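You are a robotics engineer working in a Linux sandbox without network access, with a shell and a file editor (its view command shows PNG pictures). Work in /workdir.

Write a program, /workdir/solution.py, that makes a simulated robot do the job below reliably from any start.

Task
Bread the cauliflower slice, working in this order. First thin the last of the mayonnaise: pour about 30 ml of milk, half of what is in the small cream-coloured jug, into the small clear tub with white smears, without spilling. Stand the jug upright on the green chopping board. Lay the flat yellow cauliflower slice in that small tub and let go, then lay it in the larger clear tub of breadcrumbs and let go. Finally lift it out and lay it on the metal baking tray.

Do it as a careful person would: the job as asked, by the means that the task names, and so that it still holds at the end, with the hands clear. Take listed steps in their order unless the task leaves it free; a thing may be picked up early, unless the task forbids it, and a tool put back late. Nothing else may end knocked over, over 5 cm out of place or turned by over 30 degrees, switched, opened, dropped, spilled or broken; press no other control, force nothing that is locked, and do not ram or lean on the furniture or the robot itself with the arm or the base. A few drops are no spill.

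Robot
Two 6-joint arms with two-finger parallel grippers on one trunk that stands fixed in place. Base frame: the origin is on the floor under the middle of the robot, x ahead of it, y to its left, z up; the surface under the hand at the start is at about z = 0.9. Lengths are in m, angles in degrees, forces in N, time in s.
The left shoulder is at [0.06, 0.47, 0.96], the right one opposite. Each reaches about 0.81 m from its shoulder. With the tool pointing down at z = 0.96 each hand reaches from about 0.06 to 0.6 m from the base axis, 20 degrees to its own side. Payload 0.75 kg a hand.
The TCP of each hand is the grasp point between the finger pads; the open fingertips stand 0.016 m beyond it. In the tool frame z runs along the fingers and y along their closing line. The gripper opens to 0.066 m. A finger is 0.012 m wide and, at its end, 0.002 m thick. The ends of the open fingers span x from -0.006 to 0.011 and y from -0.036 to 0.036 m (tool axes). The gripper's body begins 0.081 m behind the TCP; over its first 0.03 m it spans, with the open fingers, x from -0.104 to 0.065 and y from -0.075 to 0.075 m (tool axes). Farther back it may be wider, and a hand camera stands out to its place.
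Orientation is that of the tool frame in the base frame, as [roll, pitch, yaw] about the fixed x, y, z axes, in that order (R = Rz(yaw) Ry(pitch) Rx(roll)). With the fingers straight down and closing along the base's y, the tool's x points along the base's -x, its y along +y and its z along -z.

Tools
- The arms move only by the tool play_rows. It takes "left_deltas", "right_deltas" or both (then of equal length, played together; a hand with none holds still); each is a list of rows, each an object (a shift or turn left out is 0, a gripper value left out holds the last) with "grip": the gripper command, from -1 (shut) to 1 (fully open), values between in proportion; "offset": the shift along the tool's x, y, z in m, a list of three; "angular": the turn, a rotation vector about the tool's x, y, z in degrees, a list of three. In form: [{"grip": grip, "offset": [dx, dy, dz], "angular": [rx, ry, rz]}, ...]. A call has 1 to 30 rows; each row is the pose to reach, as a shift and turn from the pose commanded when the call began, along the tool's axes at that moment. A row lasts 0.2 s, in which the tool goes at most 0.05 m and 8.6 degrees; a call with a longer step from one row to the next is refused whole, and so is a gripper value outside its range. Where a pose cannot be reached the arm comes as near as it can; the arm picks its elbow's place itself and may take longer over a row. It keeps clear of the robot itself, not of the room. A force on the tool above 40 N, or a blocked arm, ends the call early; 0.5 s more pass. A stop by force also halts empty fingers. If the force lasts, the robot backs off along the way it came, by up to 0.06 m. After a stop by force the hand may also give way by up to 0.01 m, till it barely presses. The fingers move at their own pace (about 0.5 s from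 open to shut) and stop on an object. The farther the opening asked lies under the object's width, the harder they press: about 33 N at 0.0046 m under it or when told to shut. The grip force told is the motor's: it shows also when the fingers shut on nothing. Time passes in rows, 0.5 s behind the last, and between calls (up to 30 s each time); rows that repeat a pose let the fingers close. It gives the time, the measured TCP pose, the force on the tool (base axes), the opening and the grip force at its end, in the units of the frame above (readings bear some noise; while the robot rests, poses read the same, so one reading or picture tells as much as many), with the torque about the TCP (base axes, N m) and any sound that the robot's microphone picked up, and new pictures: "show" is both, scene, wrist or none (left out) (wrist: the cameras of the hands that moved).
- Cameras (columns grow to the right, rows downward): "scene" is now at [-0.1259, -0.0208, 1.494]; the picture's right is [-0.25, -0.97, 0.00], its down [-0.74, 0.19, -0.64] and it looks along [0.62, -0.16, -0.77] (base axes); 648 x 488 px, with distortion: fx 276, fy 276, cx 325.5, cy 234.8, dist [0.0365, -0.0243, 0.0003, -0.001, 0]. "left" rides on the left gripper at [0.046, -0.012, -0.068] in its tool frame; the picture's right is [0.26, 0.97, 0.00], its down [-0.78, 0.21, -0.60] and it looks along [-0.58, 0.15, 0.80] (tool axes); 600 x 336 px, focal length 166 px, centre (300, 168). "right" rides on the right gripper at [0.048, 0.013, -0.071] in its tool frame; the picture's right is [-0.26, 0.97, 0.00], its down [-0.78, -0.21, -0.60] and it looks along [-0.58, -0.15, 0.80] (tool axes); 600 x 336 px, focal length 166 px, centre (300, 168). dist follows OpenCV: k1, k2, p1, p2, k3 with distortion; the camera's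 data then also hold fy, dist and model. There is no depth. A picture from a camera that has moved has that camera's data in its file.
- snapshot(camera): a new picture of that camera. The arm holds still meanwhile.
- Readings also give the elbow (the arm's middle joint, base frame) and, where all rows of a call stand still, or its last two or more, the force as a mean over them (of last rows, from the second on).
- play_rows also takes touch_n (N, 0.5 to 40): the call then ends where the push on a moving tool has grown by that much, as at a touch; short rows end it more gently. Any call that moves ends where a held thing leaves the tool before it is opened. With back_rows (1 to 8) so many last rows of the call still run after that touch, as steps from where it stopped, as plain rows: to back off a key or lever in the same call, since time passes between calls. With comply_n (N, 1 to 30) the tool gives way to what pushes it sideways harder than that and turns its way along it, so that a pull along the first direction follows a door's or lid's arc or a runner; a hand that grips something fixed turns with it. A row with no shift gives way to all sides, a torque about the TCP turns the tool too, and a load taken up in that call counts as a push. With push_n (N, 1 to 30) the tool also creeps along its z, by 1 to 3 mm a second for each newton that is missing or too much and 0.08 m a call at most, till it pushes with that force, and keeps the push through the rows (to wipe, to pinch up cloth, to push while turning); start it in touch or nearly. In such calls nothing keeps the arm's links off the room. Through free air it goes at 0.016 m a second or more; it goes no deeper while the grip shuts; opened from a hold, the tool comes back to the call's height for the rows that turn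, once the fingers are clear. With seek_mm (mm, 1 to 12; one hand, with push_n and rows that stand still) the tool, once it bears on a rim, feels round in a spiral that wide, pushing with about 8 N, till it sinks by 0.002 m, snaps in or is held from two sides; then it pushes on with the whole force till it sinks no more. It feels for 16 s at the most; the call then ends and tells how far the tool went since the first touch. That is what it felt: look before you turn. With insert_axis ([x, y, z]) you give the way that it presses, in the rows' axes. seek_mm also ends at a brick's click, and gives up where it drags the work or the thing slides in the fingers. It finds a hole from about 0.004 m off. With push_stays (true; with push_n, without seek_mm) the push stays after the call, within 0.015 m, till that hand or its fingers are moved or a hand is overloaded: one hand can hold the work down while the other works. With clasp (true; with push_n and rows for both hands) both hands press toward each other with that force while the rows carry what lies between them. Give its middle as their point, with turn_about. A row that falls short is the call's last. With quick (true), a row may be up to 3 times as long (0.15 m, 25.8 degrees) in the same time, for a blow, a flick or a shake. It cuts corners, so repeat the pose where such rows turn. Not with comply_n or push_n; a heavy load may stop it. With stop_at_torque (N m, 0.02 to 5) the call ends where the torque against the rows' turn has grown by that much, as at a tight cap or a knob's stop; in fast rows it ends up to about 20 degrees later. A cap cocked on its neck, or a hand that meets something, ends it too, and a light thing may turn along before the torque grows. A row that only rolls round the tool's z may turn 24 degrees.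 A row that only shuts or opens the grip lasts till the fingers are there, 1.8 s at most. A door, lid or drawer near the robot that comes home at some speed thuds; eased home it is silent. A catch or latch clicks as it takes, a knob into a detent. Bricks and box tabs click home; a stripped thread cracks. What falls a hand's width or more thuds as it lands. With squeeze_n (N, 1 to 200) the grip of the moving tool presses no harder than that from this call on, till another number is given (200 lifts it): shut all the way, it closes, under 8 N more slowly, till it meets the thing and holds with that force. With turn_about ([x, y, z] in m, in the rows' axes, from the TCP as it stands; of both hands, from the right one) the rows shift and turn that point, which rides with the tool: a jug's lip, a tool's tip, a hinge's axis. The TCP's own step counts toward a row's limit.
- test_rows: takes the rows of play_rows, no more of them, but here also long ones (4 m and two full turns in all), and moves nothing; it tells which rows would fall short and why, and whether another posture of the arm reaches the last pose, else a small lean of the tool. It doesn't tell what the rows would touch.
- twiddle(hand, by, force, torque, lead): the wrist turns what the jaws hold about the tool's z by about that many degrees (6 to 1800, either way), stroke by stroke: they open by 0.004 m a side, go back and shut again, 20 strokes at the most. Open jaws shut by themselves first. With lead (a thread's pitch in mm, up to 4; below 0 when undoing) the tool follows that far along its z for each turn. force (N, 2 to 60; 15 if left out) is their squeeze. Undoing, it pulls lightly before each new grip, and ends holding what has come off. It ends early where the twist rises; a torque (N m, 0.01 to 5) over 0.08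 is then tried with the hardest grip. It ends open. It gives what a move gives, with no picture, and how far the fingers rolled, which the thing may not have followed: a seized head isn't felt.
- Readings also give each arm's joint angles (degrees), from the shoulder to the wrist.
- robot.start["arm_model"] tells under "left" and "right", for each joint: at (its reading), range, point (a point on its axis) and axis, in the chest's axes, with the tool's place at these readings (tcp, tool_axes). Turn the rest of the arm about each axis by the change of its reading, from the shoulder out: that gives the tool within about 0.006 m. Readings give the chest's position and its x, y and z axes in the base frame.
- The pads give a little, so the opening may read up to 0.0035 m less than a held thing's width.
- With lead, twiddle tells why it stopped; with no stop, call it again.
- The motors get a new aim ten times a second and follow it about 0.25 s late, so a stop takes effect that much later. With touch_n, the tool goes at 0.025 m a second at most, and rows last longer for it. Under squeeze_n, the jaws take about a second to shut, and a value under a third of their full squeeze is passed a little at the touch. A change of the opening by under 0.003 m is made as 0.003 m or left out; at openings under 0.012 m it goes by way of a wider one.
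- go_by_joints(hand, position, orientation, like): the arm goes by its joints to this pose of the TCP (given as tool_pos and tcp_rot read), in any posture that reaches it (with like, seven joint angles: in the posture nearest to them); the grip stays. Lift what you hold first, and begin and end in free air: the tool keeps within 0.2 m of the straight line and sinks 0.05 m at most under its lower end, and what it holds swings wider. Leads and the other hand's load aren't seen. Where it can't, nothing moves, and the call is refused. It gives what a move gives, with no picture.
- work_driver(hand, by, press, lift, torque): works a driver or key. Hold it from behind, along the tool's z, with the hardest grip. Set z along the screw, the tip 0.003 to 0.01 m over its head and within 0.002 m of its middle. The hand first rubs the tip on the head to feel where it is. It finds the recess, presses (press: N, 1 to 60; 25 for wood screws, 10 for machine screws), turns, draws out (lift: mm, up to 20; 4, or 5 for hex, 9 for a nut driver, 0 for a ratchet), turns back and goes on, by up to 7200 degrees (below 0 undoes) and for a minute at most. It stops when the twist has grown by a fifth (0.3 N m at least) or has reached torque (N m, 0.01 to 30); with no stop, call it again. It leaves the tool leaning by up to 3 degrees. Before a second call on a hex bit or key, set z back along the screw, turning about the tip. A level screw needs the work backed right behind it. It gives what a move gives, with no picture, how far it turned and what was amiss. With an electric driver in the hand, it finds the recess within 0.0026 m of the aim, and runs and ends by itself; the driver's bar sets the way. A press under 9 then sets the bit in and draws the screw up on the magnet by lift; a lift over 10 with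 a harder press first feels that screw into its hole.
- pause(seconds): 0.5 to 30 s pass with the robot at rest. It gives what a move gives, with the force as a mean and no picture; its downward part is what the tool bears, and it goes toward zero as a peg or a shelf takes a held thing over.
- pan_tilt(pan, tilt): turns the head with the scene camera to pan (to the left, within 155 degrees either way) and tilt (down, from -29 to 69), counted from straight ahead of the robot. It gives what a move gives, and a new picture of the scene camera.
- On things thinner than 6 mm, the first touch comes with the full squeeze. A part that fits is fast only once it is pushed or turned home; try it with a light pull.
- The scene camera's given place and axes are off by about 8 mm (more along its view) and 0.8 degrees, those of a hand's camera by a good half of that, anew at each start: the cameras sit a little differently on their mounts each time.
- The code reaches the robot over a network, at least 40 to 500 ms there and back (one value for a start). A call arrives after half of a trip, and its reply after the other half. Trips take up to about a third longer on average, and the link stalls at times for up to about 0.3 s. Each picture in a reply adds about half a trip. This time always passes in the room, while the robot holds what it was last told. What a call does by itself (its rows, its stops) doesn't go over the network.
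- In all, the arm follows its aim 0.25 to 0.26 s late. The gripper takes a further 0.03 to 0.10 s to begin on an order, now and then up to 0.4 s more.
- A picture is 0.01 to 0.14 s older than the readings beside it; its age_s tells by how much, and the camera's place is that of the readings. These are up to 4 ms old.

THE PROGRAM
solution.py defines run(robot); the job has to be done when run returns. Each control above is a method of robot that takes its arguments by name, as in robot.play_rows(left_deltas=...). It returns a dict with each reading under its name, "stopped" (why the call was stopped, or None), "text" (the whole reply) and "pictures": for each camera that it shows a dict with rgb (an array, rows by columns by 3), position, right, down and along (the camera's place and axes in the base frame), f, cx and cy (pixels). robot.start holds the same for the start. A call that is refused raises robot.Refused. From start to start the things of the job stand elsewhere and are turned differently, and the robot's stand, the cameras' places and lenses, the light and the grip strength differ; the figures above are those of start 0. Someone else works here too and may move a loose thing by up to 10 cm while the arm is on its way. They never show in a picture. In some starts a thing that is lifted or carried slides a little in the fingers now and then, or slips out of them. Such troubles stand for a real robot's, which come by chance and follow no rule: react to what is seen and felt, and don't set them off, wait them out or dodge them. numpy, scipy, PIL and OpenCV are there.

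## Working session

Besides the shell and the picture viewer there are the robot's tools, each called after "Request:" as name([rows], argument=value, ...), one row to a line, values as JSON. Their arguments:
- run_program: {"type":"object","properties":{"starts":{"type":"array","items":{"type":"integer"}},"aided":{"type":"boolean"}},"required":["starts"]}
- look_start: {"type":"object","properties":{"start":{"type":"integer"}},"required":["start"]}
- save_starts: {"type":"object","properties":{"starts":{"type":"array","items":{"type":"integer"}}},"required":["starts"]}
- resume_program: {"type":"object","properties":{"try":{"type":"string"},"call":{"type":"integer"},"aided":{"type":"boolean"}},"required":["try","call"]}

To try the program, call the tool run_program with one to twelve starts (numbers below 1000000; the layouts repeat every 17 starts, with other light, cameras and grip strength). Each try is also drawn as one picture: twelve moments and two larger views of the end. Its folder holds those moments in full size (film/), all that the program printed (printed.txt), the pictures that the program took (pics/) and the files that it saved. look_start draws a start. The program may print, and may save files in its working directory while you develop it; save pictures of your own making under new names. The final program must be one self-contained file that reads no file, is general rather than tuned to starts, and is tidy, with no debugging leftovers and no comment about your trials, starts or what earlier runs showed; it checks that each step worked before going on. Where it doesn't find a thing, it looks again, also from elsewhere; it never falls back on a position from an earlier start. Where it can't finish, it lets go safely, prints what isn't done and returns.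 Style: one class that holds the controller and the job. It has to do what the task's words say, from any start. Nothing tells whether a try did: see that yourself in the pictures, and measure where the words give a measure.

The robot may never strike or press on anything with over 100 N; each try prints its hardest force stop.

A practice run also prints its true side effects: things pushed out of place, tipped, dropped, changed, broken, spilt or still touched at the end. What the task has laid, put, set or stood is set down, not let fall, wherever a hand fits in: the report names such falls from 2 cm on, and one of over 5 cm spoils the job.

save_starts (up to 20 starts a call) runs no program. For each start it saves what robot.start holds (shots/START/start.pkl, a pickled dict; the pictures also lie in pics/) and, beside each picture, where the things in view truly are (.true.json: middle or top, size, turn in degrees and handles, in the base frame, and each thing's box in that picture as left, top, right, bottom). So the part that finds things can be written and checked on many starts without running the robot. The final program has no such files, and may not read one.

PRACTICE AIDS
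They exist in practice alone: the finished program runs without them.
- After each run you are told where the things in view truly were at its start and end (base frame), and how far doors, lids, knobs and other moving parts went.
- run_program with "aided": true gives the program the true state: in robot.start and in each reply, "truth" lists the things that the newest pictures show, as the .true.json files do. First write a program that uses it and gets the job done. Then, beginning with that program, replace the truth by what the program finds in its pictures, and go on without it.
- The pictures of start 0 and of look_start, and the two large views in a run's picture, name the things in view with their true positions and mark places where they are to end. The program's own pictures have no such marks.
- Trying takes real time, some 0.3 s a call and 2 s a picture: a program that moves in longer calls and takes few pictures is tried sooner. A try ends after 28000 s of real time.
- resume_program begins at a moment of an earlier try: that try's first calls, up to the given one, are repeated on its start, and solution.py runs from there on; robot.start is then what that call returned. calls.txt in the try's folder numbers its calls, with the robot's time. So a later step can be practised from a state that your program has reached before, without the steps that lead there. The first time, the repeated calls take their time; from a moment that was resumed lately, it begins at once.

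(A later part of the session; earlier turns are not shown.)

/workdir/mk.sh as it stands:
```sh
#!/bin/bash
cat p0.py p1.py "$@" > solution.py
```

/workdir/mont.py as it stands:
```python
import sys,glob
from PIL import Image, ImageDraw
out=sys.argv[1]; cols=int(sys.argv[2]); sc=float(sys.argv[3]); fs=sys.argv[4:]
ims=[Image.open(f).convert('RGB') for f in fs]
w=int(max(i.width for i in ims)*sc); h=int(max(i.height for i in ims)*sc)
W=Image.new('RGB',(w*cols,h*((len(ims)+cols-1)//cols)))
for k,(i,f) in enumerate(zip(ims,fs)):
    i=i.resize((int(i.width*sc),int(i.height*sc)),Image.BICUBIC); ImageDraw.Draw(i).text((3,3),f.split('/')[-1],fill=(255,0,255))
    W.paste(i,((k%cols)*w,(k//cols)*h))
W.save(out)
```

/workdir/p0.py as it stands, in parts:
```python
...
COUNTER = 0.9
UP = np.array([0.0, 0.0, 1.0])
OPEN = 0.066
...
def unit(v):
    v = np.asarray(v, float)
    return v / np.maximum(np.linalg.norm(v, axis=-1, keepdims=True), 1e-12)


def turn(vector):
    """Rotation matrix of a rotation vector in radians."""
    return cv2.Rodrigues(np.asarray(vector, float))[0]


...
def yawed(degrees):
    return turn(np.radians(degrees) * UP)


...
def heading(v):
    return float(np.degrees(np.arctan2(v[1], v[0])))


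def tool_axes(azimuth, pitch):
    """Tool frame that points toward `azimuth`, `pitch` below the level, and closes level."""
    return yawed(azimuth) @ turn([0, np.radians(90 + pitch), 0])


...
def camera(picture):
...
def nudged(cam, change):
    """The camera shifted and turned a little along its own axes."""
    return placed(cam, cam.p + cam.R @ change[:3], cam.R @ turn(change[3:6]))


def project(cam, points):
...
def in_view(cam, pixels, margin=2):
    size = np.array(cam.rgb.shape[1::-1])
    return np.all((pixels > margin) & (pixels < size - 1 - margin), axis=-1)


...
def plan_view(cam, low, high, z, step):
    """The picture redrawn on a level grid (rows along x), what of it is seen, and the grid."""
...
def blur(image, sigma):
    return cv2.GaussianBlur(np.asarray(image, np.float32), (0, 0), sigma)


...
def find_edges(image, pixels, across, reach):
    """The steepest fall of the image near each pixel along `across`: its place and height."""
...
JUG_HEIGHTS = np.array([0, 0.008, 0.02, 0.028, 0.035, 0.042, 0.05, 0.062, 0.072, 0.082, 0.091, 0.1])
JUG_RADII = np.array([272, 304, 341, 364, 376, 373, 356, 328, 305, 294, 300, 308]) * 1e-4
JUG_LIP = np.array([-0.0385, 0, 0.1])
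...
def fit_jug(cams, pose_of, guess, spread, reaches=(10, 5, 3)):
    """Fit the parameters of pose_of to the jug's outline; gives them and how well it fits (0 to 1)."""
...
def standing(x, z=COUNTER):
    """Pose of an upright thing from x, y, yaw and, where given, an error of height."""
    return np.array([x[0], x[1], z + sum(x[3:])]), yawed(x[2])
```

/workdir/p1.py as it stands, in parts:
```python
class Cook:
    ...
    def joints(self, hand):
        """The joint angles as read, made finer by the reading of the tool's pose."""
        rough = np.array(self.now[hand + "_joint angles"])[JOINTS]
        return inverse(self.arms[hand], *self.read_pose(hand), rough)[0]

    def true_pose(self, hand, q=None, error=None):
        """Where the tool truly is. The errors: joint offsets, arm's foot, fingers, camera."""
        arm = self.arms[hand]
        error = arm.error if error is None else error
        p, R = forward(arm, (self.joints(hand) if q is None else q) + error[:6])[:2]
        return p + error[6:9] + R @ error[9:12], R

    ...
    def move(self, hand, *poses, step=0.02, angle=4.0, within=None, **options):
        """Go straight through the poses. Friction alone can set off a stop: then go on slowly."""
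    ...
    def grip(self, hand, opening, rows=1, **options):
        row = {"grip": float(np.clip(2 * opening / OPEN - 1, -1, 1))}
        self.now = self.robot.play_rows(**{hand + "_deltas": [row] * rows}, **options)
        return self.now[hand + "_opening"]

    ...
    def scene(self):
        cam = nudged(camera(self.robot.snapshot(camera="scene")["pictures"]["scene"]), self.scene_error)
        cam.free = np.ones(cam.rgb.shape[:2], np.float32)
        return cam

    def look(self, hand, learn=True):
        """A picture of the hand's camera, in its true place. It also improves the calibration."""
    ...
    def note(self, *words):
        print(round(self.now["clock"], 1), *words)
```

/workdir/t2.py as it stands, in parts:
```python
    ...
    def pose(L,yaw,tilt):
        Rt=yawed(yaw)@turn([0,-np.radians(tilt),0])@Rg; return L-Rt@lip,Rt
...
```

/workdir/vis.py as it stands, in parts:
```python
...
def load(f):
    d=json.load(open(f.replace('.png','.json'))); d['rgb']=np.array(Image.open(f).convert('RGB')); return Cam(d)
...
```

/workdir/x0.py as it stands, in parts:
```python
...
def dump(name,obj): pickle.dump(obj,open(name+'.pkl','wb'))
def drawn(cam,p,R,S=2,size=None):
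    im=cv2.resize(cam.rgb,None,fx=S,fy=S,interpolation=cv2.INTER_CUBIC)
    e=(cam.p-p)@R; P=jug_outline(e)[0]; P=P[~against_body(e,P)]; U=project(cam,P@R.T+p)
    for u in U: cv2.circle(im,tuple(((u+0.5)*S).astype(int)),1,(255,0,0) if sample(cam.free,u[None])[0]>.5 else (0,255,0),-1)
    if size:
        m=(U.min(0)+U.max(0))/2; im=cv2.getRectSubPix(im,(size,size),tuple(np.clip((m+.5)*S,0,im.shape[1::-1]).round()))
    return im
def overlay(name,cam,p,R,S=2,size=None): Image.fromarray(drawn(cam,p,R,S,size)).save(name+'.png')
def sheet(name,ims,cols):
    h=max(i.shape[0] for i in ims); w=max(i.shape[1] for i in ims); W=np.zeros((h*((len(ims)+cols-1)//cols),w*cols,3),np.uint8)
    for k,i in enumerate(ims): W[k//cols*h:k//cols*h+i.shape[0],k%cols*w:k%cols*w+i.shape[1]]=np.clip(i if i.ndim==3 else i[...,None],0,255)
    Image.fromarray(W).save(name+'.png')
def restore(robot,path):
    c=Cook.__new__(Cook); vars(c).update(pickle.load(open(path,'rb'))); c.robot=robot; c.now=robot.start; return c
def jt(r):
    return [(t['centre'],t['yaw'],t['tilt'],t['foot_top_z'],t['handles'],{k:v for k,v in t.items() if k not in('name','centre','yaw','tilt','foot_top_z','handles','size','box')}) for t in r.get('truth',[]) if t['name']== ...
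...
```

Request:
resume_program(try="010_start0", call=17, aided=true)

```text
start 0: the program crashed; ended at 170 s after 69 calls; force stops 0; side effects: none; picture: runs/013_start0/film.png
truly, at the start (base frame, m): milk jug middle [0.518, -0.04, 0.95], turned 0.0 degrees; mayonnaise tub middle [0.42, -0.17, 0.92], turned -90.0 degrees; chopping board top [0.388, 0.211, 0.907], turned 16.0 degrees; narrow cauliflower slice middle [0.3, -0.01, 0.908], turned 67.0 degrees; mayo tub top [0.42, -0.17, 0.904], turned -90.0 degrees; crumb tub top [0.336, -0.48, 0.904], turned -87.0 degrees; tray top [0.67, -0.25, 0.904], turned -90.0 degrees; crumb tub middle [0.336, -0.48, 0.926], turned -87.0 degrees; chopping board middle [0.388, 0.211, 0.903], turned 16.0 degrees; top right drawer unit drawer middle [0.459, -0.4, 0.781], slid to 0.0 (shut 0.0, open 0.475)
truly, at the end (base frame, m): milk jug middle [0.537, -0.044, 0.95], turned 14.0 degrees; mayonnaise tub middle [0.42, -0.17, 0.92], turned -90.0 degrees; chopping board top [0.388, 0.211, 0.907], turned 16.0 degrees; narrow cauliflower slice middle [0.3, -0.01, 0.908], turned 67.0 degrees; mayo tub top [0.42, -0.17, 0.904], turned -90.0 degrees; crumb tub top [0.336, -0.48, 0.904], turned -87.0 degrees; tray top [0.67, -0.25, 0.904], turned -90.0 degrees; herb jar middle [0.73, 0.05, 0.967], turned -90.0 degrees; herb jar lid middle [0.73, 0.05, 1.028], turned -90.0 degrees; baking tray middle [0.67, -0.25, 0.909], turned -90.0 degrees; grated topping canister middle [0.827, 0.078, 0.956], turned -70.0 degrees; topping canister lid middle [0.827, 0.078, 1.011], turned -70.0 degrees; breadcrumb canister middle [0.9, -0.13, 0.96], turned -100.0 degrees; breadcrumb canister lid middle [0.9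, -0.13, 1.019], turned -100.0 degrees; jar of pasta sauce middle [0.87, -0.24, 0.979], turned -80.0 degrees; chopping board middle [0.388, 0.211, 0.903], turned 16.0 degrees
truly, parts that move: top right drawer unit drawer slides from 0 (shut) to 475 (open) mm: 0 at the start, 0 to 0 on the way, 0 at the end
0 0.0 0 ([0.518, -0.04, 0.95], 0.0) [ 0.50162696 -0.04243506  3.58639024 -0.00239771] 0.6796826952144607
  in ([0.519, -0.036, 0.95], 6.0, 0) [-1.2 -2.  -1.2]
  shut 0.0107 33.3 ([0.515, -0.035, 0.953], 5.0, 4)
  up 0.0091 ([0.523, -0.047, 0.978], 15.0, 14, [0.914, 1.042], [[0.572, -0.031, 0.999]])
  later 0.0091 ([0.524, -0.047, 0.975], 16.0, 14, [0.911, 1.039], [[0.572, -0.031, 0.996]])
  down ([0.525, -0.049, 0.956], 15.0, 12)
  open ([0.524, -0.049, 0.956], 19.0, 10)
1 0.004 0 ([0.527, -0.051, 0.95], 19.0) [ 0.51102557 -0.06008314 20.33780569 -0.00196534] 0.6832558628506351
  in ([0.522, -0.043, 0.95], 25.0, 1) [ 0.1 -2.2 -1.1]
  shut 0.0122 33.7 ([0.523, -0.037, 0.953], 18.0, 8)
  up 0.0094 ([0.528, -0.036, 0.969], 14.0, 21, [0.899, 1.039], [[0.575, -0.02, 0.993]])
  later 0.0091 ([0.529, -0.036, 0.965], 14.0, 21, [0.895, 1.036], [[0.576, -0.02, 0.991]])
  down ([0.53, -0.037, 0.96], 14.0, 21)
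  open ([0.537, -0.035, 0.957], 12.0, 17)
2 0.008 0 ([0.537, -0.044, 0.95], 14.0) [ 0.52084052 -0.05084482 16.22141115 -0.0024305 ] 0.6873105675755687
Traceback (most recent call last):
  File "solution.py", line 624, in run
    c.move(h,(G,R),step=0.006,within=0.0015); print('  in',true()[:3],np.round((c.true_pose(h)[0]-G)*1000,1)); v=c.look(h,False); overlay('a%d'%k,v,*standing(jug))
    ~~~~~~^^^^^^^^^^^^^^^^^^^^^^^^^^^^^^^^^^
  File "solution.py", line 453, in move
    raise RuntimeError("the arm can't reach a place that it needs")
RuntimeError: the arm can't reach a place that it needs
```

```bash
cd /workdir && cat > x5.py <<'E'
def run(robot):
    c=restore(robot,'/workdir/runs/010_start0/state.pkl'); h='right'; c.note=lambda *w: None
    def true():
        return jt(robot.snapshot(camera='scene'))[0]
    log=[]
    for k,(depth,phi,op,dz,az) in enumerate([(0.0,0,0.032,-.004,92),(0.004,0,0.032,-.004,92),(0.004,0,0.03,-.007,92),(0.007,0,0.03,-.005,92),(0.002,15,0.032,-.006,92),(0.002,-15,0.032,-.002,92)]):
      try:
        t=true(); jug=np.r_[np.array(t[0][:2])-(yawed(t[1])@[0.02,0,0])[:2]+[.0028,-.0027],t[1],-0.002]
        def grasp(jug):
            J,RJ=standing(jug); S=turn([0,-np.radians(phi),0])
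            R=S@tool_axes(min(az+jug[2],94)-jug[2],25); R=RJ@R; bar=np.array([0.047,0,0.063+dz])+S@[0.022,0,0]
            return J+RJ@bar+depth*R[:,2],R
        c.grip(h,op); G,R=grasp(jug)
        c.move(h,(G-0.075*R[:,2],R),step=0.01); v=c.look(h,False)
        jug,sh=fit_jug([v],standing,jug,np.array([.005,.005,2,.003])); G,R=grasp(jug); print(k,depth,phi,dz,t[:2],jug,sh)
        c.move(h,(G-0.04*R[:,2],R),step=0.008,within=0.0015)
        c.move(h,(G,R),step=0.006,within=0.0015); print('  in',true()[:3],np.round((c.true_pose(h)[0]-G)*1000,1)); v=c.look(h,False); overlay('a%d'%k,v,*standing(jug))
        o=c.grip(h,0,rows=4); print('  shut',o,c.now['right_grip_force'],true()[:3])
        p0,R0=c.true_pose(h); J,RJ=standing(jug); j0,r0=R0.T@(J-p0),R0.T@RJ
        c.move(h,(G+0.05*UP,R),step=0.008); c.now=robot.pause(seconds=3); t=true(); print('  up',c.now['right_opening'],t[:5]); v=c.look(h,False); sc=c.scene()
        p,Rt=c.true_pose(h); bar=np.array([.071,0,.063])
        def held(x):
            r=Rt@r0@turn(np.radians(x[3:])); return p+Rt@(j0+r0@bar+x[:3])-r@bar,r
        x,sh=fit_jug([v,sc],held,np.array([0,0,0,0,-8.,0]),np.array([.004,.004,.004,5,10,6]),(16,8,4,3)); Jh,Rh=held(x)
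        print('  fit',np.round(x,4),sh,np.round(Jh+Rh@[.02,0,.05]-[.0028,-.0027,-.002],4),heading(Rh[:,0]),np.degrees(np.arccos(Rh[2,2])))
        sheet('b%d'%k,[drawn(v,Jh,Rh),drawn(sc,Jh,Rh,8,672)],2); log.append((v,sc,p,Rt,j0,r0,t)); dump('log',log)
        Rn=Rh.T@Rt; pn=np.array([.5008,-.0427,.898])+Rh.T@(p-Jh)
        c.move(h,(pn+0.02*UP,Rn),(pn-0.001*UP,Rn),step=0.004); print('  down',true()[:3],c.true_pose(h)[0]-pn)
        c.grip(h,op,rows=3); print('  open',true()[:3]); c.move(h,(pn-0.075*Rn[:,2],Rn),step=0.006)
      except RuntimeError as e: print(e,c.joints(h)); break
E
./mk.sh x0.py x5.py
```

```text
(no output)
```

Request:
resume_program(try="010_start0", call=17, aided=true)

```text
start 0: the program ran to its end; ended at 259 s after 148 calls; force stops 0; side effects: none; picture: runs/014_start0/film.png
truly, at the start (base frame, m): milk jug middle [0.518, -0.04, 0.95], turned 0.0 degrees; mayonnaise tub middle [0.42, -0.17, 0.92], turned -90.0 degrees; chopping board top [0.388, 0.211, 0.907], turned 16.0 degrees; narrow cauliflower slice middle [0.3, -0.01, 0.908], turned 67.0 degrees; mayo tub top [0.42, -0.17, 0.904], turned -90.0 degrees; crumb tub top [0.336, -0.48, 0.904], turned -87.0 degrees; tray top [0.67, -0.25, 0.904], turned -90.0 degrees; crumb tub middle [0.336, -0.48, 0.926], turned -87.0 degrees; chopping board middle [0.388, 0.211, 0.903], turned 16.0 degrees; top right drawer unit drawer middle [0.459, -0.4, 0.781], slid to 0.0 (shut 0.0, open 0.475)
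truly, at the end (base frame, m): milk jug middle [0.517, -0.04, 0.95], turned -2.0 degrees; mayonnaise tub middle [0.42, -0.17, 0.92], turned -90.0 degrees; chopping board top [0.388, 0.211, 0.907], turned 16.0 degrees; narrow cauliflower slice middle [0.3, -0.01, 0.908], turned 67.0 degrees; mayo tub top [0.42, -0.17, 0.904], turned -90.0 degrees; crumb tub top [0.336, -0.48, 0.904], turned -87.0 degrees; tray top [0.67, -0.25, 0.904], turned -90.0 degrees; baking tray middle [0.67, -0.25, 0.909], turned -90.0 degrees; herb jar middle [0.73, 0.05, 0.967], turned -90.0 degrees; herb jar lid middle [0.73, 0.05, 1.028], turned -90.0 degrees; grated topping canister middle [0.827, 0.078, 0.956], turned -70.0 degrees; topping canister lid middle [0.827, 0.078, 1.011], turned -70.0 degrees; jar of pasta sauce middle [0.87, -0.24, 0.979], turned -80.0 degrees; breadcrumb canister middle [0.9, -0.13, 0.96], turned -100.0 degrees; breadcrumb canister lid middle [0.9, -0.13, 1.019], turned -100.0 degrees; lid middle [0.87, -0.24, 1.054], turned -80.0 degrees
truly, parts that move: top right drawer unit drawer slides from 0 (shut) to 475 (open) mm: 0 at the start, 0 to 0 on the way, 0 at the end
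038 -0.0002 -0.0015 -5.4574 -2.3344 -1.3928] 0.7992055987339431 [ 0.5207 -0.0464  0.9935] -1.0484023987772757 7.445664883278208
  down ([0.518, -0.041, 0.95], -2.0, 0) [ 0.00158341 -0.00352338  0.00090776]
  open ([0.518, -0.041, 0.95], -2.0, 0)
2 0.004 0 -0.007 ([0.518, -0.041, 0.95], -2.0) [ 0.50098912 -0.04292844 -0.36817679 -0.00160856] 0.6922358475868554
  in ([0.518, -0.041, 0.95], -2.0, 0) [ 0.4 -0.6  0.9]
  shut 0.0096 33.2 ([0.517, -0.04, 0.953], -2.0, 5)
  up 0.0091 ([0.521, -0.042, 0.98], -2.0, 9, [0.92, 1.04], [[0.572, -0.043, 1.001]])
  fit [-0.0037  0.0006 -0.0028 -3.5363 -4.7269 -0.7398] 0.8145867537425542 [ 0.523  -0.044   0.9792] -0.5706812161532163 7.692099473299255
  down ([0.518, -0.04, 0.951], -1.0, 2) [ 0.00100418 -0.00105877  0.00008049]
  open ([0.519, -0.04, 0.95], 0.0, 0)
3 0.007 0 -0.005 ([0.519, -0.04, 0.95], 0.0) [ 0.50270174 -0.04258995  2.03174768 -0.0021155 ] 0.7139183944022668
  in ([0.519, -0.04, 0.95], 0.0, 0) [-0.2 -0.6 -1.1]
  shut 0.0112 33.1 ([0.52, -0.038, 0.952], 2.0, 2)
  up 0.0086 ([0.523, -0.043, 0.983], 2.0, 12, [0.92, 1.046], [[0.573, -0.039, 1.006]])
  fit [-0.005   0.0013 -0.0009 -4.2566 -9.1119  0.4111] 0.8489012961337209 [ 0.5241 -0.0439  0.9843] 3.686607018252447 12.451688329376095
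  down ([0.517, -0.043, 0.95], 0.0, 2) [-0.00031842 -0.00241362  0.00000206]
  open ([0.515, -0.044, 0.95], 0.0, 0)
4 0.002 15 -0.006 ([0.516, -0.044, 0.95], -1.0) [ 0.49805113 -0.0465294  -0.48809831 -0.00185411] 0.7452988014010905
  in ([0.516, -0.044, 0.95], -1.0, 0) [0.  0.  0.2]
  shut 0.0107 33.4 ([0.516, -0.044, 0.95], -3.0, 0)
  up 0.0099 ([0.515, -0.047, 0.992], -4.0, 6, [0.936, 1.047], [[0.568, -0.049, 1.007]])
  fit [-0.0003 -0.0003 -0.0019 -4.0408 -1.6472 -1.4351] 0.7981945711508911 [ 0.5158 -0.0479  0.9922] -1.1656952489614738 5.866008963855488
  down ([0.517, -0.042, 0.95], -3.0, 2) [-0.00030786 -0.00206651  0.00031905]
  open ([0.516, -0.042, 0.95], -3.0, 0)
5 0.002 -15 -0.002 ([0.516, -0.042, 0.95], -4.0) [ 0.49881646 -0.04247371 -3.29942364 -0.00204595] 0.6744584917633553
  in ([0.516, -0.042, 0.95], -4.0, 0) [-0.6  0.3 -0.5]
  shut 0.0086 33.2 ([0.516, -0.041, 0.951], -4.0, 1)
  up 0.007 ([0.518, -0.049, 0.99], 0.0, 12, [0.928, 1.051], [[0.569, -0.046, 1.009]])
  fit [-0.0034  0.0017 -0.0001 -8.7591 -5.3887  4.9994] 0.8619396242014664 [ 0.5189 -0.0499  0.9912] 2.253294935483638 11.561412806373635
  down ([0.517, -0.04, 0.95], -2.0, 1) [-0.00039094 -0.00014207  0.0009786 ]
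  open ([0.517, -0.04, 0.95], -2.0, 0)
```

```bash
cd /workdir && head -14 runs/014_start0/printed.txt; P=runs/014_start0; python3 mont.py v/a.png 1 0.6 $P/b0.png $P/b1.png $P/b4.png
```

```text
0 0.0 0 -0.004 ([0.518, -0.04, 0.95], 0.0) [ 0.50094612 -0.04225251  0.5406388  -0.00202472] 0.6837548208578769
  in ([0.518, -0.04, 0.95], 0.0, 0) [ 0.6 -0.8 -0.3]
  shut 0.0114 33.1 ([0.519, -0.039, 0.951], 1.0, 2)
  up 0.0094 ([0.521, -0.042, 0.982], 1.0, 10, [0.921, 1.043], [[0.571, -0.04, 1.004]])
  fit [-0.0038  0.0002 -0.0005 -2.3221 -8.4582  1.0316] 0.8283750735517809 [ 0.5215 -0.0431  0.9829] 2.527143481062792 10.51710518546841
  down ([0.52, -0.042, 0.95], -1.0, 3) [ 0.00177422 -0.00202023 -0.00011802]
  open ([0.517, -0.043, 0.95], -1.0, 0)
1 0.004 0 -0.004 ([0.517, -0.043, 0.95], -1.0) [ 0.499976   -0.04490886 -0.07902232 -0.00199867] 0.6879555209204569
  in ([0.517, -0.043, 0.95], -1.0, 0) [-0.2 -0.3  0.4]
  shut 0.0099 33.0 ([0.516, -0.041, 0.952], -1.0, 3)
  up 0.0091 ([0.519, -0.045, 0.992], -2.0, 9, [0.932, 1.053], [[0.57, -0.045, 1.013]])
  fit [-0.0038 -0.0002 -0.0015 -5.4574 -2.3344 -1.3928] 0.7992055987339431 [ 0.5207 -0.0464  0.9935] -1.0484023987772757 7.445664883278208
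  down ([0.518, -0.041, 0.95], -2.0, 0) [ 0.00158341 -0.00352338  0.00090776]
  open ([0.518, -0.041, 0.95], -2.0, 0)
```

View /workdir/v/a.png

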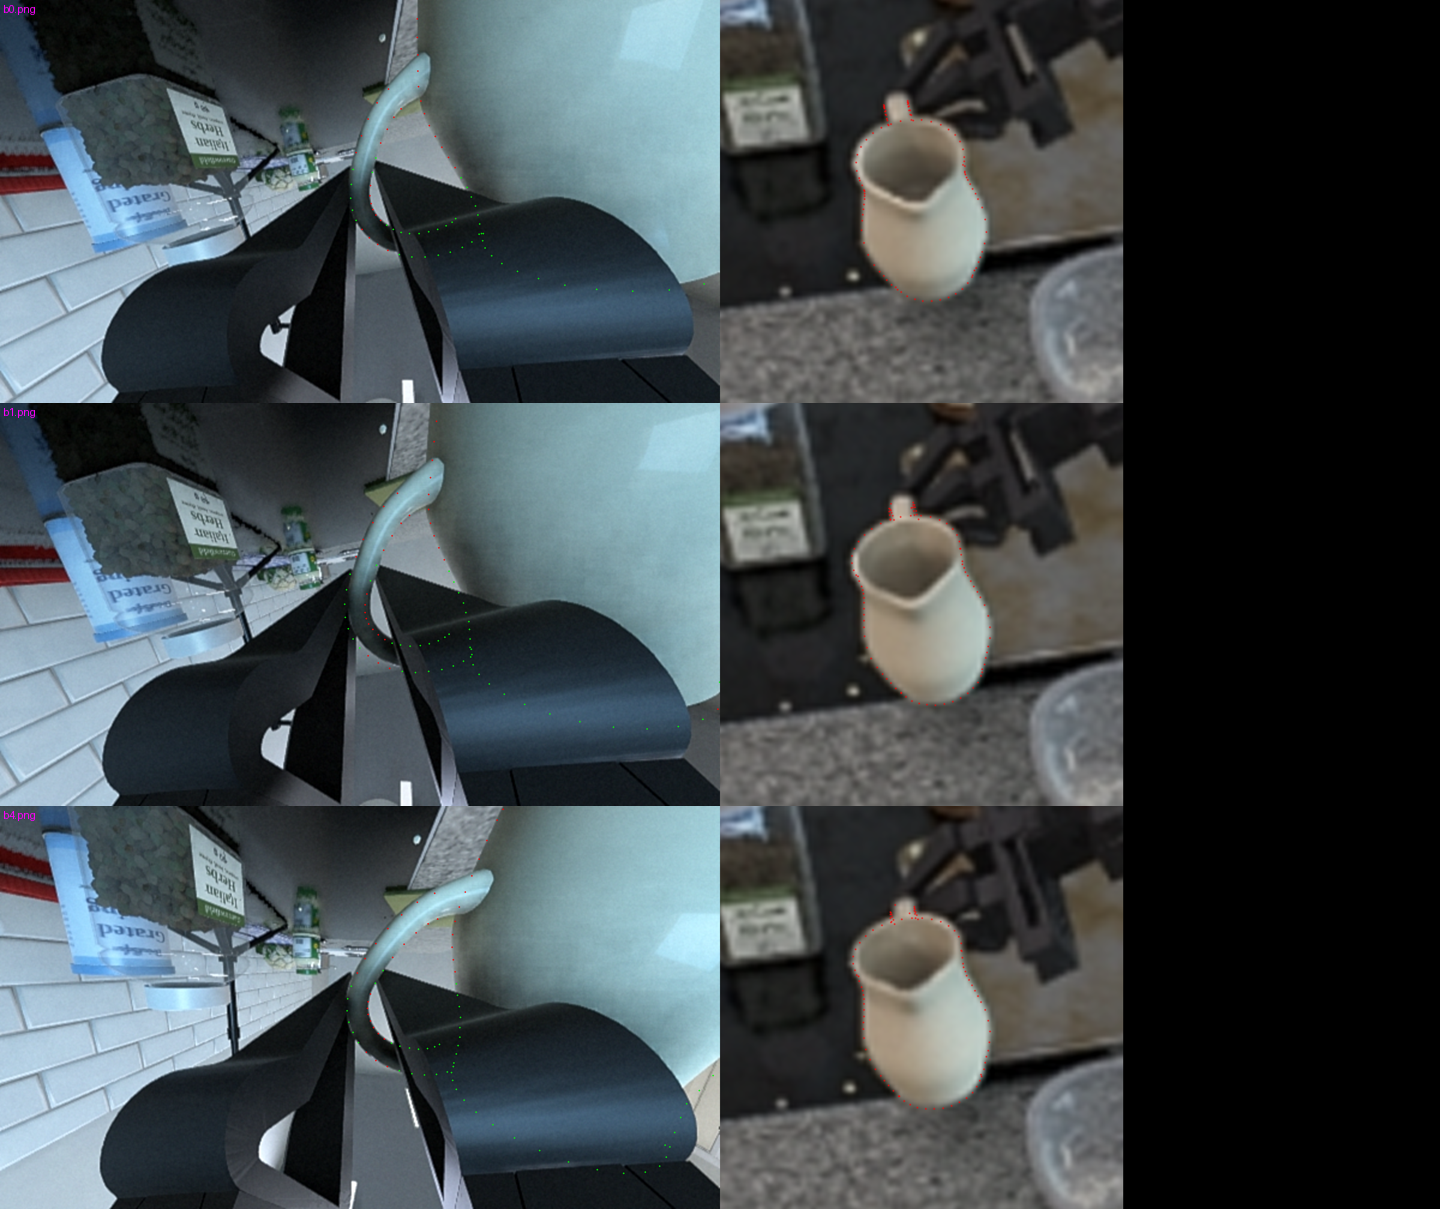

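```bash
cd /workdir
cat > p2.py <<'E'
    # ------------------------------------------------------------ the jug

    @staticmethod
    def handle_grip(jug, azimuth):
        """Tool pose with one finger through the handle's loop and the bar between the pads."""
        p, R = standing(jug)
        roll = turn([0, np.radians(-12), 0])
        frame = R @ roll @ tool_axes(azimuth, 25)
        return p + R @ ([0.047, 0, 0.0575] + roll @ [0.022, 0, 0]) + 0.003 * frame[:, 2], frame

    def holding(self, p, R):
        """The tool's pose that gives the held thing this pose."""
        frame = R @ self.held[1].T
        return p - frame @ self.held[0], frame

    def held_pose(self):
        p, R = self.true_pose("right")
        return p + R @ self.held[0], R @ self.held[1]

    def measure_held_jug(self, sag=0.0, spread=1.0):
        """Find how the jug lies in the fingers; tells how well its outline fits."""
        p, R = self.held_pose()
        bar = np.array([0.071, 0, 0.063])

        def pose_of(x):
            frame = R @ turn(np.radians(x[3:]))
            return p + R @ (bar + x[:3]) - frame @ bar, frame

        x, fit = fit_jug([self.look("right", False), self.scene()], pose_of, np.array([0, 0, 0, 0, -sag, 0]),
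                         spread * np.array([0.004, 0.004, 0.004, 5, 10, 6]), (16, 8, 4, 3))
        self.take(*pose_of(x))
        self.note("held", np.round(x[:3] * 1000, 1), np.round(x[3:], 1), round(fit, 2))
        return fit

    def take(self, p, R):
        at, frame = self.true_pose("right")
        self.held = frame.T @ (p - at), frame.T @ R

    def pouring(self, tub, yaw, tilt):
        """Tool pose with the jug tilted, its lip over the tub and its body just above the rim."""
        R = yawed(yaw) @ turn([0, -np.radians(tilt), 0])
        lowest = (np.c_[-JUG_RADII, 0 * JUG_RADII, JUG_HEIGHTS] @ R[2]).min()
        p = np.r_[tub[:2], 0] + yawed(yaw) @ [0.012, 0, 0] - R @ JUG_LIP
        return self.holding(np.r_[p[:2], COUNTER + 0.056 - lowest], R)

E
cat > x6.py <<'E'
def run(robot):
    c=restore(robot,'/workdir/runs/010_start0/state.pkl'); h='right'; note=c.note
    def true():
        return jt(robot.snapshot(camera='scene'))[0]
    log=[]; pools=[]; jug=np.array([.5008,-.0427,0,-.002]); tub=np.array([.422,-.173]); yaw=-15; last=64
    def pool(tag):
        c.grip(h,OPEN)
        G=c.true_pose(h); q=c.joints(h)
        c.move(h,(G[0]+0.12*UP,G[1]))
        for d,az,pitch in [((0.0,-0.01,1.04),88,75),((0.03,0.03,1.02),92,62)]:
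            c.move(h,(np.r_[tub,0]+d,tool_axes(az,pitch))); pools.append((tag,c.look(h,False)))
        pools.append((tag,c.scene())); dump('pools',pools)
        c.move(h,(G[0]+0.12*UP,G[1]),G)
    c.note=lambda *w: None
    pool(0)
    for stop in (73,76,79,82,86,100):
        c.grip(h,0.032); G,R=c.handle_grip(jug,92)
        c.move(h,(G-0.075*R[:,2],R),step=0.01)
        jug,sh=fit_jug([c.look(h,False)],standing,jug,np.array([.005,.005,2,.003])); G,R=c.handle_grip(jug,92)
        c.move(h,(G-0.04*R[:,2],R),step=0.008,within=0.0015)
        c.move(h,(G,R),step=0.006,within=0.0015); c.grip(h,0,rows=4); c.take(*standing(jug))
        c.move(h,(G+0.07*UP,R),step=0.008); c.measure_held_jug(4)
        c.move(h,c.pouring(tub,yaw,0),*[c.pouring(tub,yaw,t) for t in range(10,56,15)],step=0.01,angle=3,within=0.004)
        c.note=note; c.measure_held_jug(0,0.5); c.note=lambda *w: None; print(true()[:3],np.degrees(np.arccos(c.held_pose()[1][2,2])))
        c.move(h,c.pouring(tub,yaw,last),angle=1)
        for t in range(last+1,stop+1,1 if stop<90 else 2):
            c.move(h,c.pouring(tub,yaw,t),angle=0.3); r=robot.snapshot(camera='scene'); Rj=c.held_pose()[1]
            log.append((stop,t,c.now['clock'],np.degrees(np.arccos(Rj[2,2])),jt(r),nudged(camera(r['pictures']['scene']),c.scene_error))); print(stop,t,round(log[-1][2],1),round(log[-1][3],1),jt(r)[0][:3],c.now['right_opening'])
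        for k in range(3):
            c.now=robot.pause(seconds=2); r=robot.snapshot(camera='scene'); log.append((stop,t,c.now['clock'],np.degrees(np.arccos(c.held_pose()[1][2,2])),jt(r),nudged(camera(r['pictures']['scene']),c.scene_error)))
        dump('log',log); last=stop-3
        c.move(h,*[c.pouring(tub,yaw,t) for t in (60,45,30,15,0)],step=0.012,angle=3)
        c.note=note; c.measure_held_jug(0,0.5); c.note=lambda *w: None
        jug=np.array([.5008,-.0427,0,-.002]); p,R=c.holding(*standing(jug))
        c.move(h,(p+0.06*UP,R),step=0.012); c.move(h,(p-0.002*UP,R),step=0.004); c.grip(h,0.032,rows=3); c.move(h,(p-0.075*R[:,2],R),step=0.006); print('down',true()[:3])
        pool(stop)
E
cat > mk.sh <<'E'
#!/bin/bash
cat p0.py p1.py p2.py "$@" > solution.py
E
./mk.sh x0.py x6.py
```

```text
(no output)
```

Request:
resume_program(try="010_start0", call=17, aided=true)

```text
start 0: the program ran to its end; ended at 625 s after 345 calls; force stops 0; side effects: none; picture: runs/015_start0/film.png
truly, at the start (base frame, m): milk jug middle [0.518, -0.04, 0.95], turned 0.0 degrees; mayonnaise tub middle [0.42, -0.17, 0.92], turned -90.0 degrees; chopping board top [0.388, 0.211, 0.907], turned 16.0 degrees; narrow cauliflower slice middle [0.3, -0.01, 0.908], turned 67.0 degrees; mayo tub top [0.42, -0.17, 0.904], turned -90.0 degrees; crumb tub top [0.336, -0.48, 0.904], turned -87.0 degrees; tray top [0.67, -0.25, 0.904], turned -90.0 degrees; crumb tub middle [0.336, -0.48, 0.926], turned -87.0 degrees; chopping board middle [0.388, 0.211, 0.903], turned 16.0 degrees; top right drawer unit drawer middle [0.459, -0.4, 0.781], slid to 0.0 (shut 0.0, open 0.475)
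truly, at the end (base frame, m): milk jug middle [0.521, -0.039, 0.95], turned 0.0 degrees; mayonnaise tub middle [0.42, -0.17, 0.92], turned -90.0 degrees; chopping board top [0.388, 0.211, 0.907], turned 16.0 degrees; narrow cauliflower slice middle [0.3, -0.01, 0.908], turned 67.0 degrees; mayo tub top [0.42, -0.17, 0.904], turned -90.0 degrees; crumb tub top [0.336, -0.48, 0.904], turned -87.0 degrees; tray top [0.67, -0.25, 0.904], turned -90.0 degrees; baking tray middle [0.67, -0.25, 0.909], turned -90.0 degrees; herb jar middle [0.73, 0.05, 0.967], turned -90.0 degrees; herb jar lid middle [0.73, 0.05, 1.028], turned -90.0 degrees; topping canister lid middle [0.827, 0.078, 1.011], turned -70.0 degrees; grated topping canister middle [0.827, 0.078, 0.956], turned -70.0 degrees; jar of pasta sauce middle [0.87, -0.24, 0.979], turned -80.0 degrees; breadcrumb canister lid middle [0.9, -0.13, 1.019], turned -100.0 degrees; breadcrumb canister middle [0.9, -0.13, 0.96], turned -100.0 degrees; lid middle [0.87, -0.24, 1.054], turned -80.0 degrees
truly, parts that move: top right drawer unit drawer slides from 0 (shut) to 475 (open) mm: 0 at the start, 0 to 0 on the way, 0 at the end
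 2.6] [-0.9 -0.1  0.3] 0.76
down ([0.517, -0.04, 0.95], 0.0, 0)
273.0 held [ 1.1 -0.9  0.3] [ 0.6 -3.  -1.8] 0.74
([0.505, -0.192, 1.026], -16.0, 59) 58.310286361752496
79 74 279.9 74.0 ([0.494, -0.191, 1.017], -9.0, 75) 0.0101
79 75 282.0 75.0 ([0.493, -0.19, 1.018], -10.0, 76) 0.0101
79 76 283.8 76.2 ([0.493, -0.19, 1.018], -8.0, 77) 0.0101
79 77 285.7 76.9 ([0.493, -0.191, 1.017], -8.0, 78) 0.0101
79 78 287.7 78.0 ([0.491, -0.189, 1.016], -7.0, 79) 0.0101
79 79 289.7 78.8 ([0.492, -0.19, 1.016], -6.0, 80) 0.0101
305.8 held [ 0.1  0.8 -0.5] [-0.7  2.7  1.4] 0.77
down ([0.522, -0.041, 0.95], -2.0, 0)
358.5 held [ 1.5 -1.3 -0.2] [-0.6 -1.  -0.9] 0.75
([0.506, -0.193, 1.026], -17.0, 57) 56.40819615229187
82 77 366.6 77.0 ([0.492, -0.189, 1.014], -13.0, 78) 0.0099
82 78 368.7 77.8 ([0.49, -0.189, 1.015], -14.0, 79) 0.0099
82 79 370.7 79.0 ([0.49, -0.19, 1.015], -13.0, 80) 0.0099
82 80 372.8 79.7 ([0.49, -0.19, 1.013], -13.0, 81) 0.0099
82 81 375.0 80.6 ([0.488, -0.189, 1.012], -12.0, 81) 0.0099
82 82 377.2 81.5 ([0.488, -0.189, 1.012], -12.0, 82) 0.0099
393.1 held [-0.  -1.6  0.3] [-0.4  1.9 -0.8] 0.78
down ([0.518, -0.042, 0.95], 0.0, 0)
446.4 held [ 0.8 -0.9 -2. ] [-0.3  1.3 -1.3] 0.75
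([0.506, -0.193, 1.027], -17.0, 55) 54.293382930028244
86 80 455.6 80.0 ([0.49, -0.19, 1.016], -11.0, 81) 0.0099
86 81 457.6 80.8 ([0.489, -0.189, 1.016], -13.0, 82) 0.0099
86 82 459.7 81.7 ([0.488, -0.19, 1.016], -10.0, 83) 0.0099
86 83 462.1 82.8 ([0.486, -0.189, 1.016], -11.0, 84) 0.0099
86 84 464.3 83.5 ([0.485, -0.189, 1.015], -8.0, 84) 0.0099
86 85 466.5 84.6 ([0.485, -0.189, 1.015], -6.0, 85) 0.0099
86 86 468.8 86.0 ([0.484, -0.189, 1.015], -7.0, 87) 0.0099
486.4 held [-1.1 -0.3 -0.5] [-0.6  3.   0.8] 0.75
down ([0.521, -0.04, 0.95], -1.0, 0)
544.8 held [ 1.  -1.  -1.8] [-0.1  1.3 -1.1] 0.73
([0.506, -0.193, 1.026], -18.0, 55) 54.20356983187492
100 84 554.8 83.7 ([0.485, -0.189, 1.015], -13.0, 85) 0.0094
100 86 557.9 85.9 ([0.485, -0.189, 1.015], -11.0, 87) 0.0094
100 88 560.6 87.6 ([0.482, -0.188, 1.014], -7.0, 88) 0.0094
100 90 563.6 89.4 ([0.48, -0.187, 1.014], 166.0, 90) 0.0094
100 92 566.4 91.7 ([0.479, -0.188, 1.011], 159.0, 92) 0.0094
100 94 569.3 93.8 ([0.477, -0.186, 1.012], 163.0, 95) 0.0094
100 96 572.0 95.6 ([0.474, -0.185, 1.012], 166.0, 96) 0.0094
100 98 574.9 97.5 ([0.472, -0.185, 1.012], 165.0, 98) 0.0094
100 100 577.7 99.8 ([0.47, -0.184, 1.016], 164.0, 101) 0.0091
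596.5 held [-1.1 -0.4 -0.1] [-1.7  3.1  0.3] 0.77
down ([0.521, -0.039, 0.95], 0.0, 0)
```

```bash
cd /workdir && head -28 runs/015_start0/printed.txt; cat > t7.py <<'E'
exec(open('p0.py').read()+open('p1.py').read()+open('x0.py').read())
log=pickle.load(open('runs/015_start0/log.pkl','rb')); pools=pickle.load(open('runs/015_start0/pools.pkl','rb'))
ims=[]
for stop,t,ck,tilt,tr,cam in log[:40]:
    u=project(cam,[.44,-.173,.93]).round(); im=cv2.resize(cv2.getRectSubPix(cam.rgb,(66,66),tuple(u)),None,fx=3,fy=3,interpolation=cv2.INTER_CUBIC)
    cv2.putText(im,f'{stop} {tilt:.1f} {tr[0][2]} {ck:.0f}',(2,12),0,.45,(255,255,0)); ims.append(im)
sheet('v/a',ims,8)
ims=[]
for tag,cam in pools:
    im=plan_view(cam,[.335,-.26],[.51,-.085],.908,.0007)[0].copy(); cv2.putText(im,f'{tag}',(2,12),0,.45,(255,255,0)); ims.append(im)
sheet('v/b',ims[0::3]+ims[1::3]+ims[2::3],7)
E
python3 t7.py
```

```text
97.0 held [-1.1 -3.4 -1.6] [ 0.1  1.  -3.9] 0.73
([0.507, -0.192, 1.028], -22.0, 59) 54.840514527233246
73 65 102.9 64.8 ([0.501, -0.192, 1.02], -13.0, 69) 0.0083
73 66 105.0 66.0 ([0.5, -0.191, 1.02], -13.0, 70) 0.0083
73 67 107.1 67.2 ([0.499, -0.193, 1.02], -13.0, 71) 0.0083
73 68 109.2 68.2 ([0.5, -0.193, 1.02], -12.0, 72) 0.0083
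73 69 111.2 69.0 ([0.499, -0.192, 1.019], -12.0, 73) 0.0083
73 70 113.3 70.3 ([0.499, -0.192, 1.019], -13.0, 75) 0.0083
73 71 115.1 71.0 ([0.497, -0.191, 1.017], -12.0, 75) 0.0083
73 72 117.2 71.9 ([0.497, -0.192, 1.016], -11.0, 76) 0.0083
73 73 119.4 73.1 ([0.495, -0.192, 1.018], -13.0, 77) 0.0083
135.6 held [-0.3  0.   1.4] [-2.  -0.7  0.7] 0.76
down ([0.52, -0.04, 0.95], -1.0, 0)
188.5 held [ 1.  -1.6 -0.6] [ 0.4 -2.2 -2. ] 0.75
([0.509, -0.193, 1.028], -19.0, 59) 57.989549931552496
76 71 195.0 70.9 ([0.496, -0.191, 1.016], -13.0, 72) 0.0094
76 72 197.1 71.8 ([0.495, -0.191, 1.015], -13.0, 73) 0.0094
76 73 199.3 73.2 ([0.495, -0.19, 1.016], -14.0, 74) 0.0094
76 74 201.2 73.9 ([0.494, -0.19, 1.015], -13.0, 75) 0.0094
76 75 203.2 74.9 ([0.493, -0.189, 1.015], -12.0, 76) 0.0094
76 76 205.2 76.1 ([0.493, -0.19, 1.016], -14.0, 77) 0.0094
220.6 held [ 1.4 -0.4  2.6] [-0.9 -0.1  0.3] 0.76
down ([0.517, -0.04, 0.95], 0.0, 0)
273.0 held [ 1.1 -0.9  0.3] [ 0.6 -3.  -1.8] 0.74
([0.505, -0.192, 1.026], -16.0, 59) 58.310286361752496
79 74 279.9 74.0 ([0.494, -0.191, 1.017], -9.0, 75) 0.0101
79 75 282.0 75.0 ([0.493, -0.19, 1.018], -10.0, 76) 0.0101
79 76 283.8 76.2 ([0.493, -0.19, 1.018], -8.0, 77) 0.0101
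```

View /workdir/v/a.png

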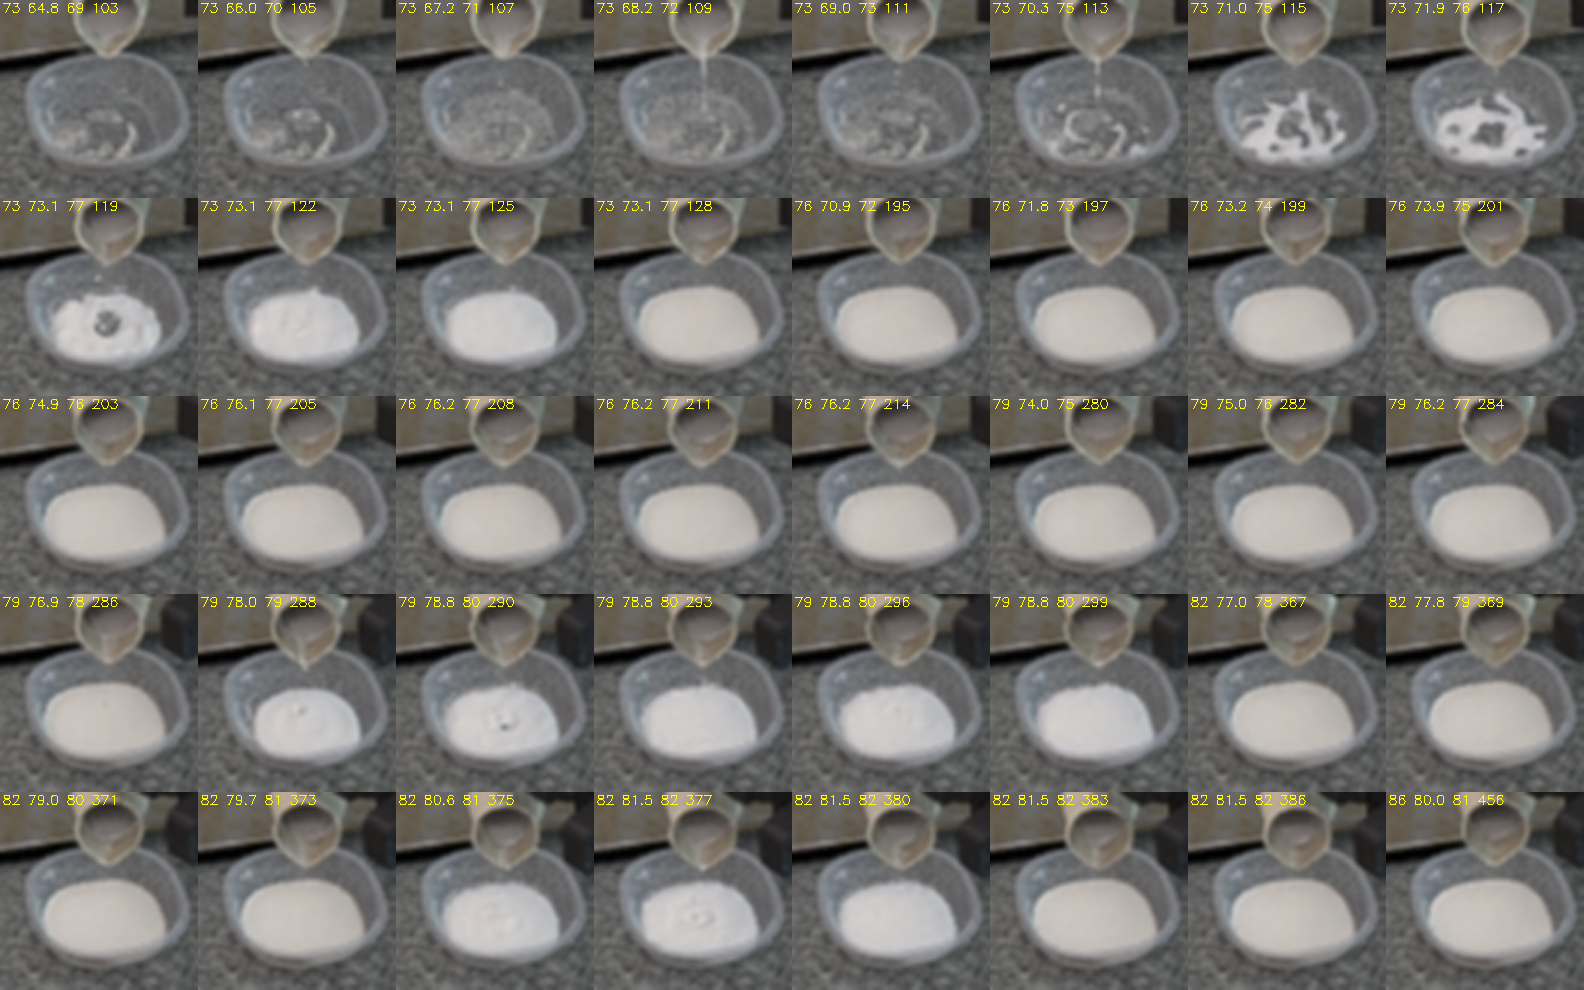

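View /workdir/v/b.png

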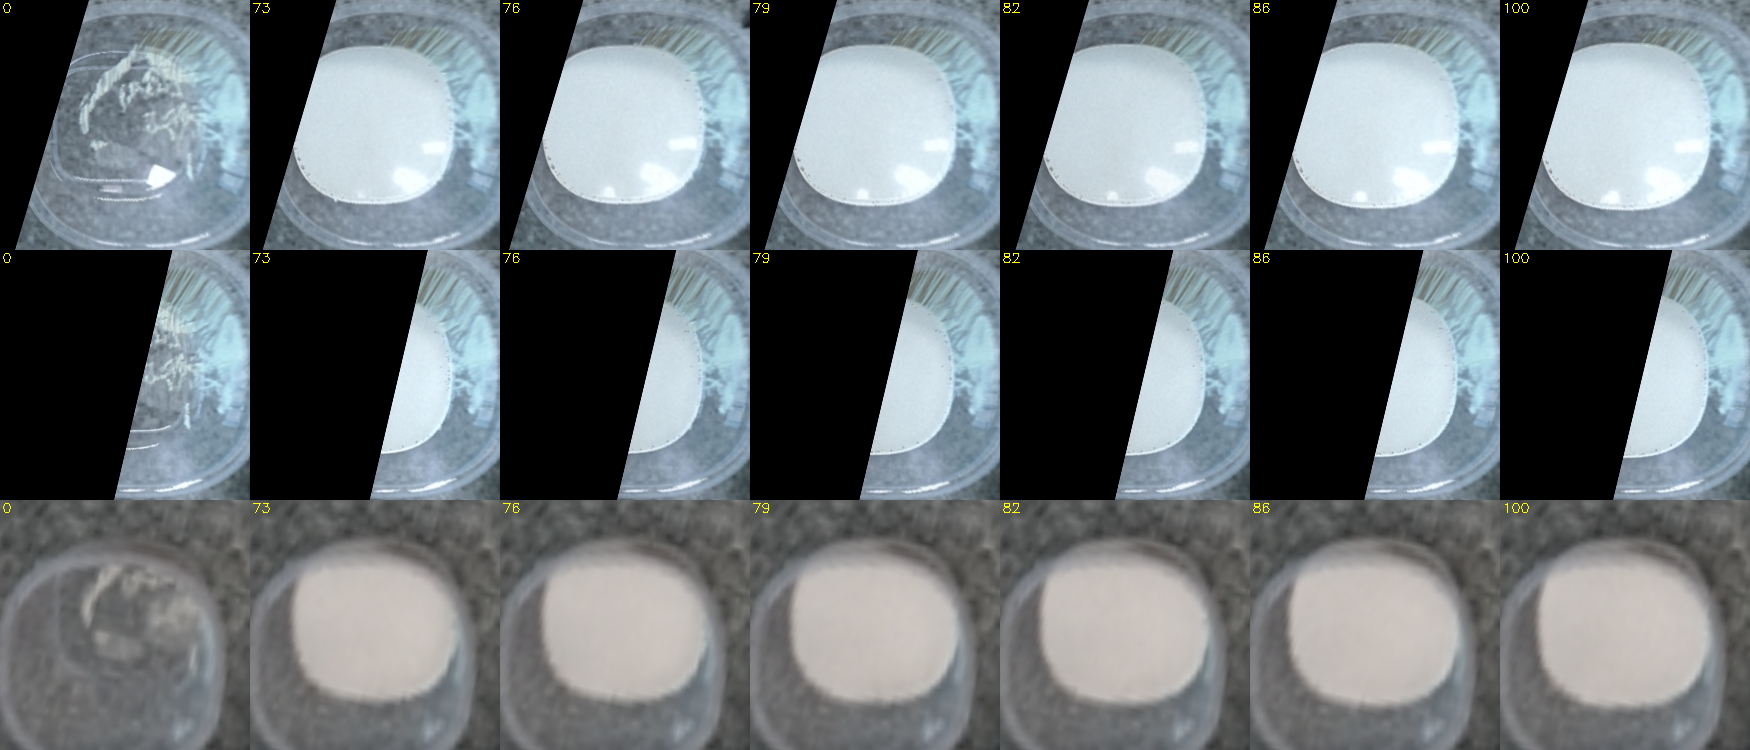

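```bash
cd /workdir && cat > t8.py <<'E'
exec(open('p0.py').read()+open('p1.py').read()+open('x0.py').read())
pools=pickle.load(open('runs/015_start0/pools.pkl','rb'))
a=np.linspace(0,2*np.pi,120,endpoint=False)
def ring(cx,cy,z,A,B,n):
    r=(np.abs(np.cos(a)/A)**n+np.abs(np.sin(a)/B)**n)**(-1/n)
    return np.c_[cx+r*np.cos(a),cy+r*np.sin(a),z+0*a]
tags=[73,76,79,82,86,100]
# x: cx cy n ratio, scene shift 2, then z,A per tag
x=np.r_[.422,-.173,2.8,1.02,0,0,np.tile([.908,.056],6)]
def pts(x,k,j): return ring(x[0]+x[4]*(j==2),x[1]+x[5]*(j==2),x[6+2*k],x[7+2*k],x[7+2*k]*x[3],x[2])
for reach in (6,3,2,2):
    obs=[]
    for k,t in enumerate(tags):
        for j,cam in enumerate([c for tg,c in pools if tg==t]):
            P=pts(x,k,j); u=project(cam,P); tg=unit(np.roll(u,-1,0)-np.roll(u,1,0)); n=tg[:,::-1]*[1,-1]; n*=np.sign(((u-u.mean(0))*n).sum(1))[:,None]
            e,f=find_edges(blur(cam.rgb.mean(2),.5),u,n,reach if j<2 else 1.5); ok=in_view(cam,u,6)&(f>(20 if j<2 else 25))
            obs.append((k,j,cam,ok,e,n))
    res=lambda x:np.concatenate([((project(cam,pts(x,k,j))-e)*n).sum(1)[ok]/(.4 if j<2 else .25) for k,j,cam,ok,e,n in obs]+[x[4:6]/.0005])
    r=least_squares(res,x,loss='cauchy',x_scale=np.r_[.001,.001,.1,.01,.001,.001,[.001]*12]); x=r.x
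print(np.round(x[:6],4),np.median(abs(r.fun))); Z=x[6::2]; A=x[7::2]; print(np.round(Z,5),np.round(A,5))
from scipy.special import gamma
area=4*A*A*x[3]*gamma(1+1/x[2])**2/gamma(1+2/x[2]); print(area*1e4, np.r_[0,np.cumsum((area[1:]+area[:-1])/2*np.diff(Z))]*1e6)
E
python3 t8.py
```

```text
[ 0.4224 -0.1728  2.5618  1.0153 -0.0003 -0.001 ] 0.8876452459103021
[0.90359 0.90366 0.90449 0.90474 0.90588 0.90641] [0.05672 0.05673 0.05736 0.05787 0.05855 0.0592 ]
[111.17487297 111.20456352 113.69308687 115.74350705 118.46059662 121.09961186] [ 0.          0.78985965 10.09306098 13.03361975 26.31672676 32.63229783]
```

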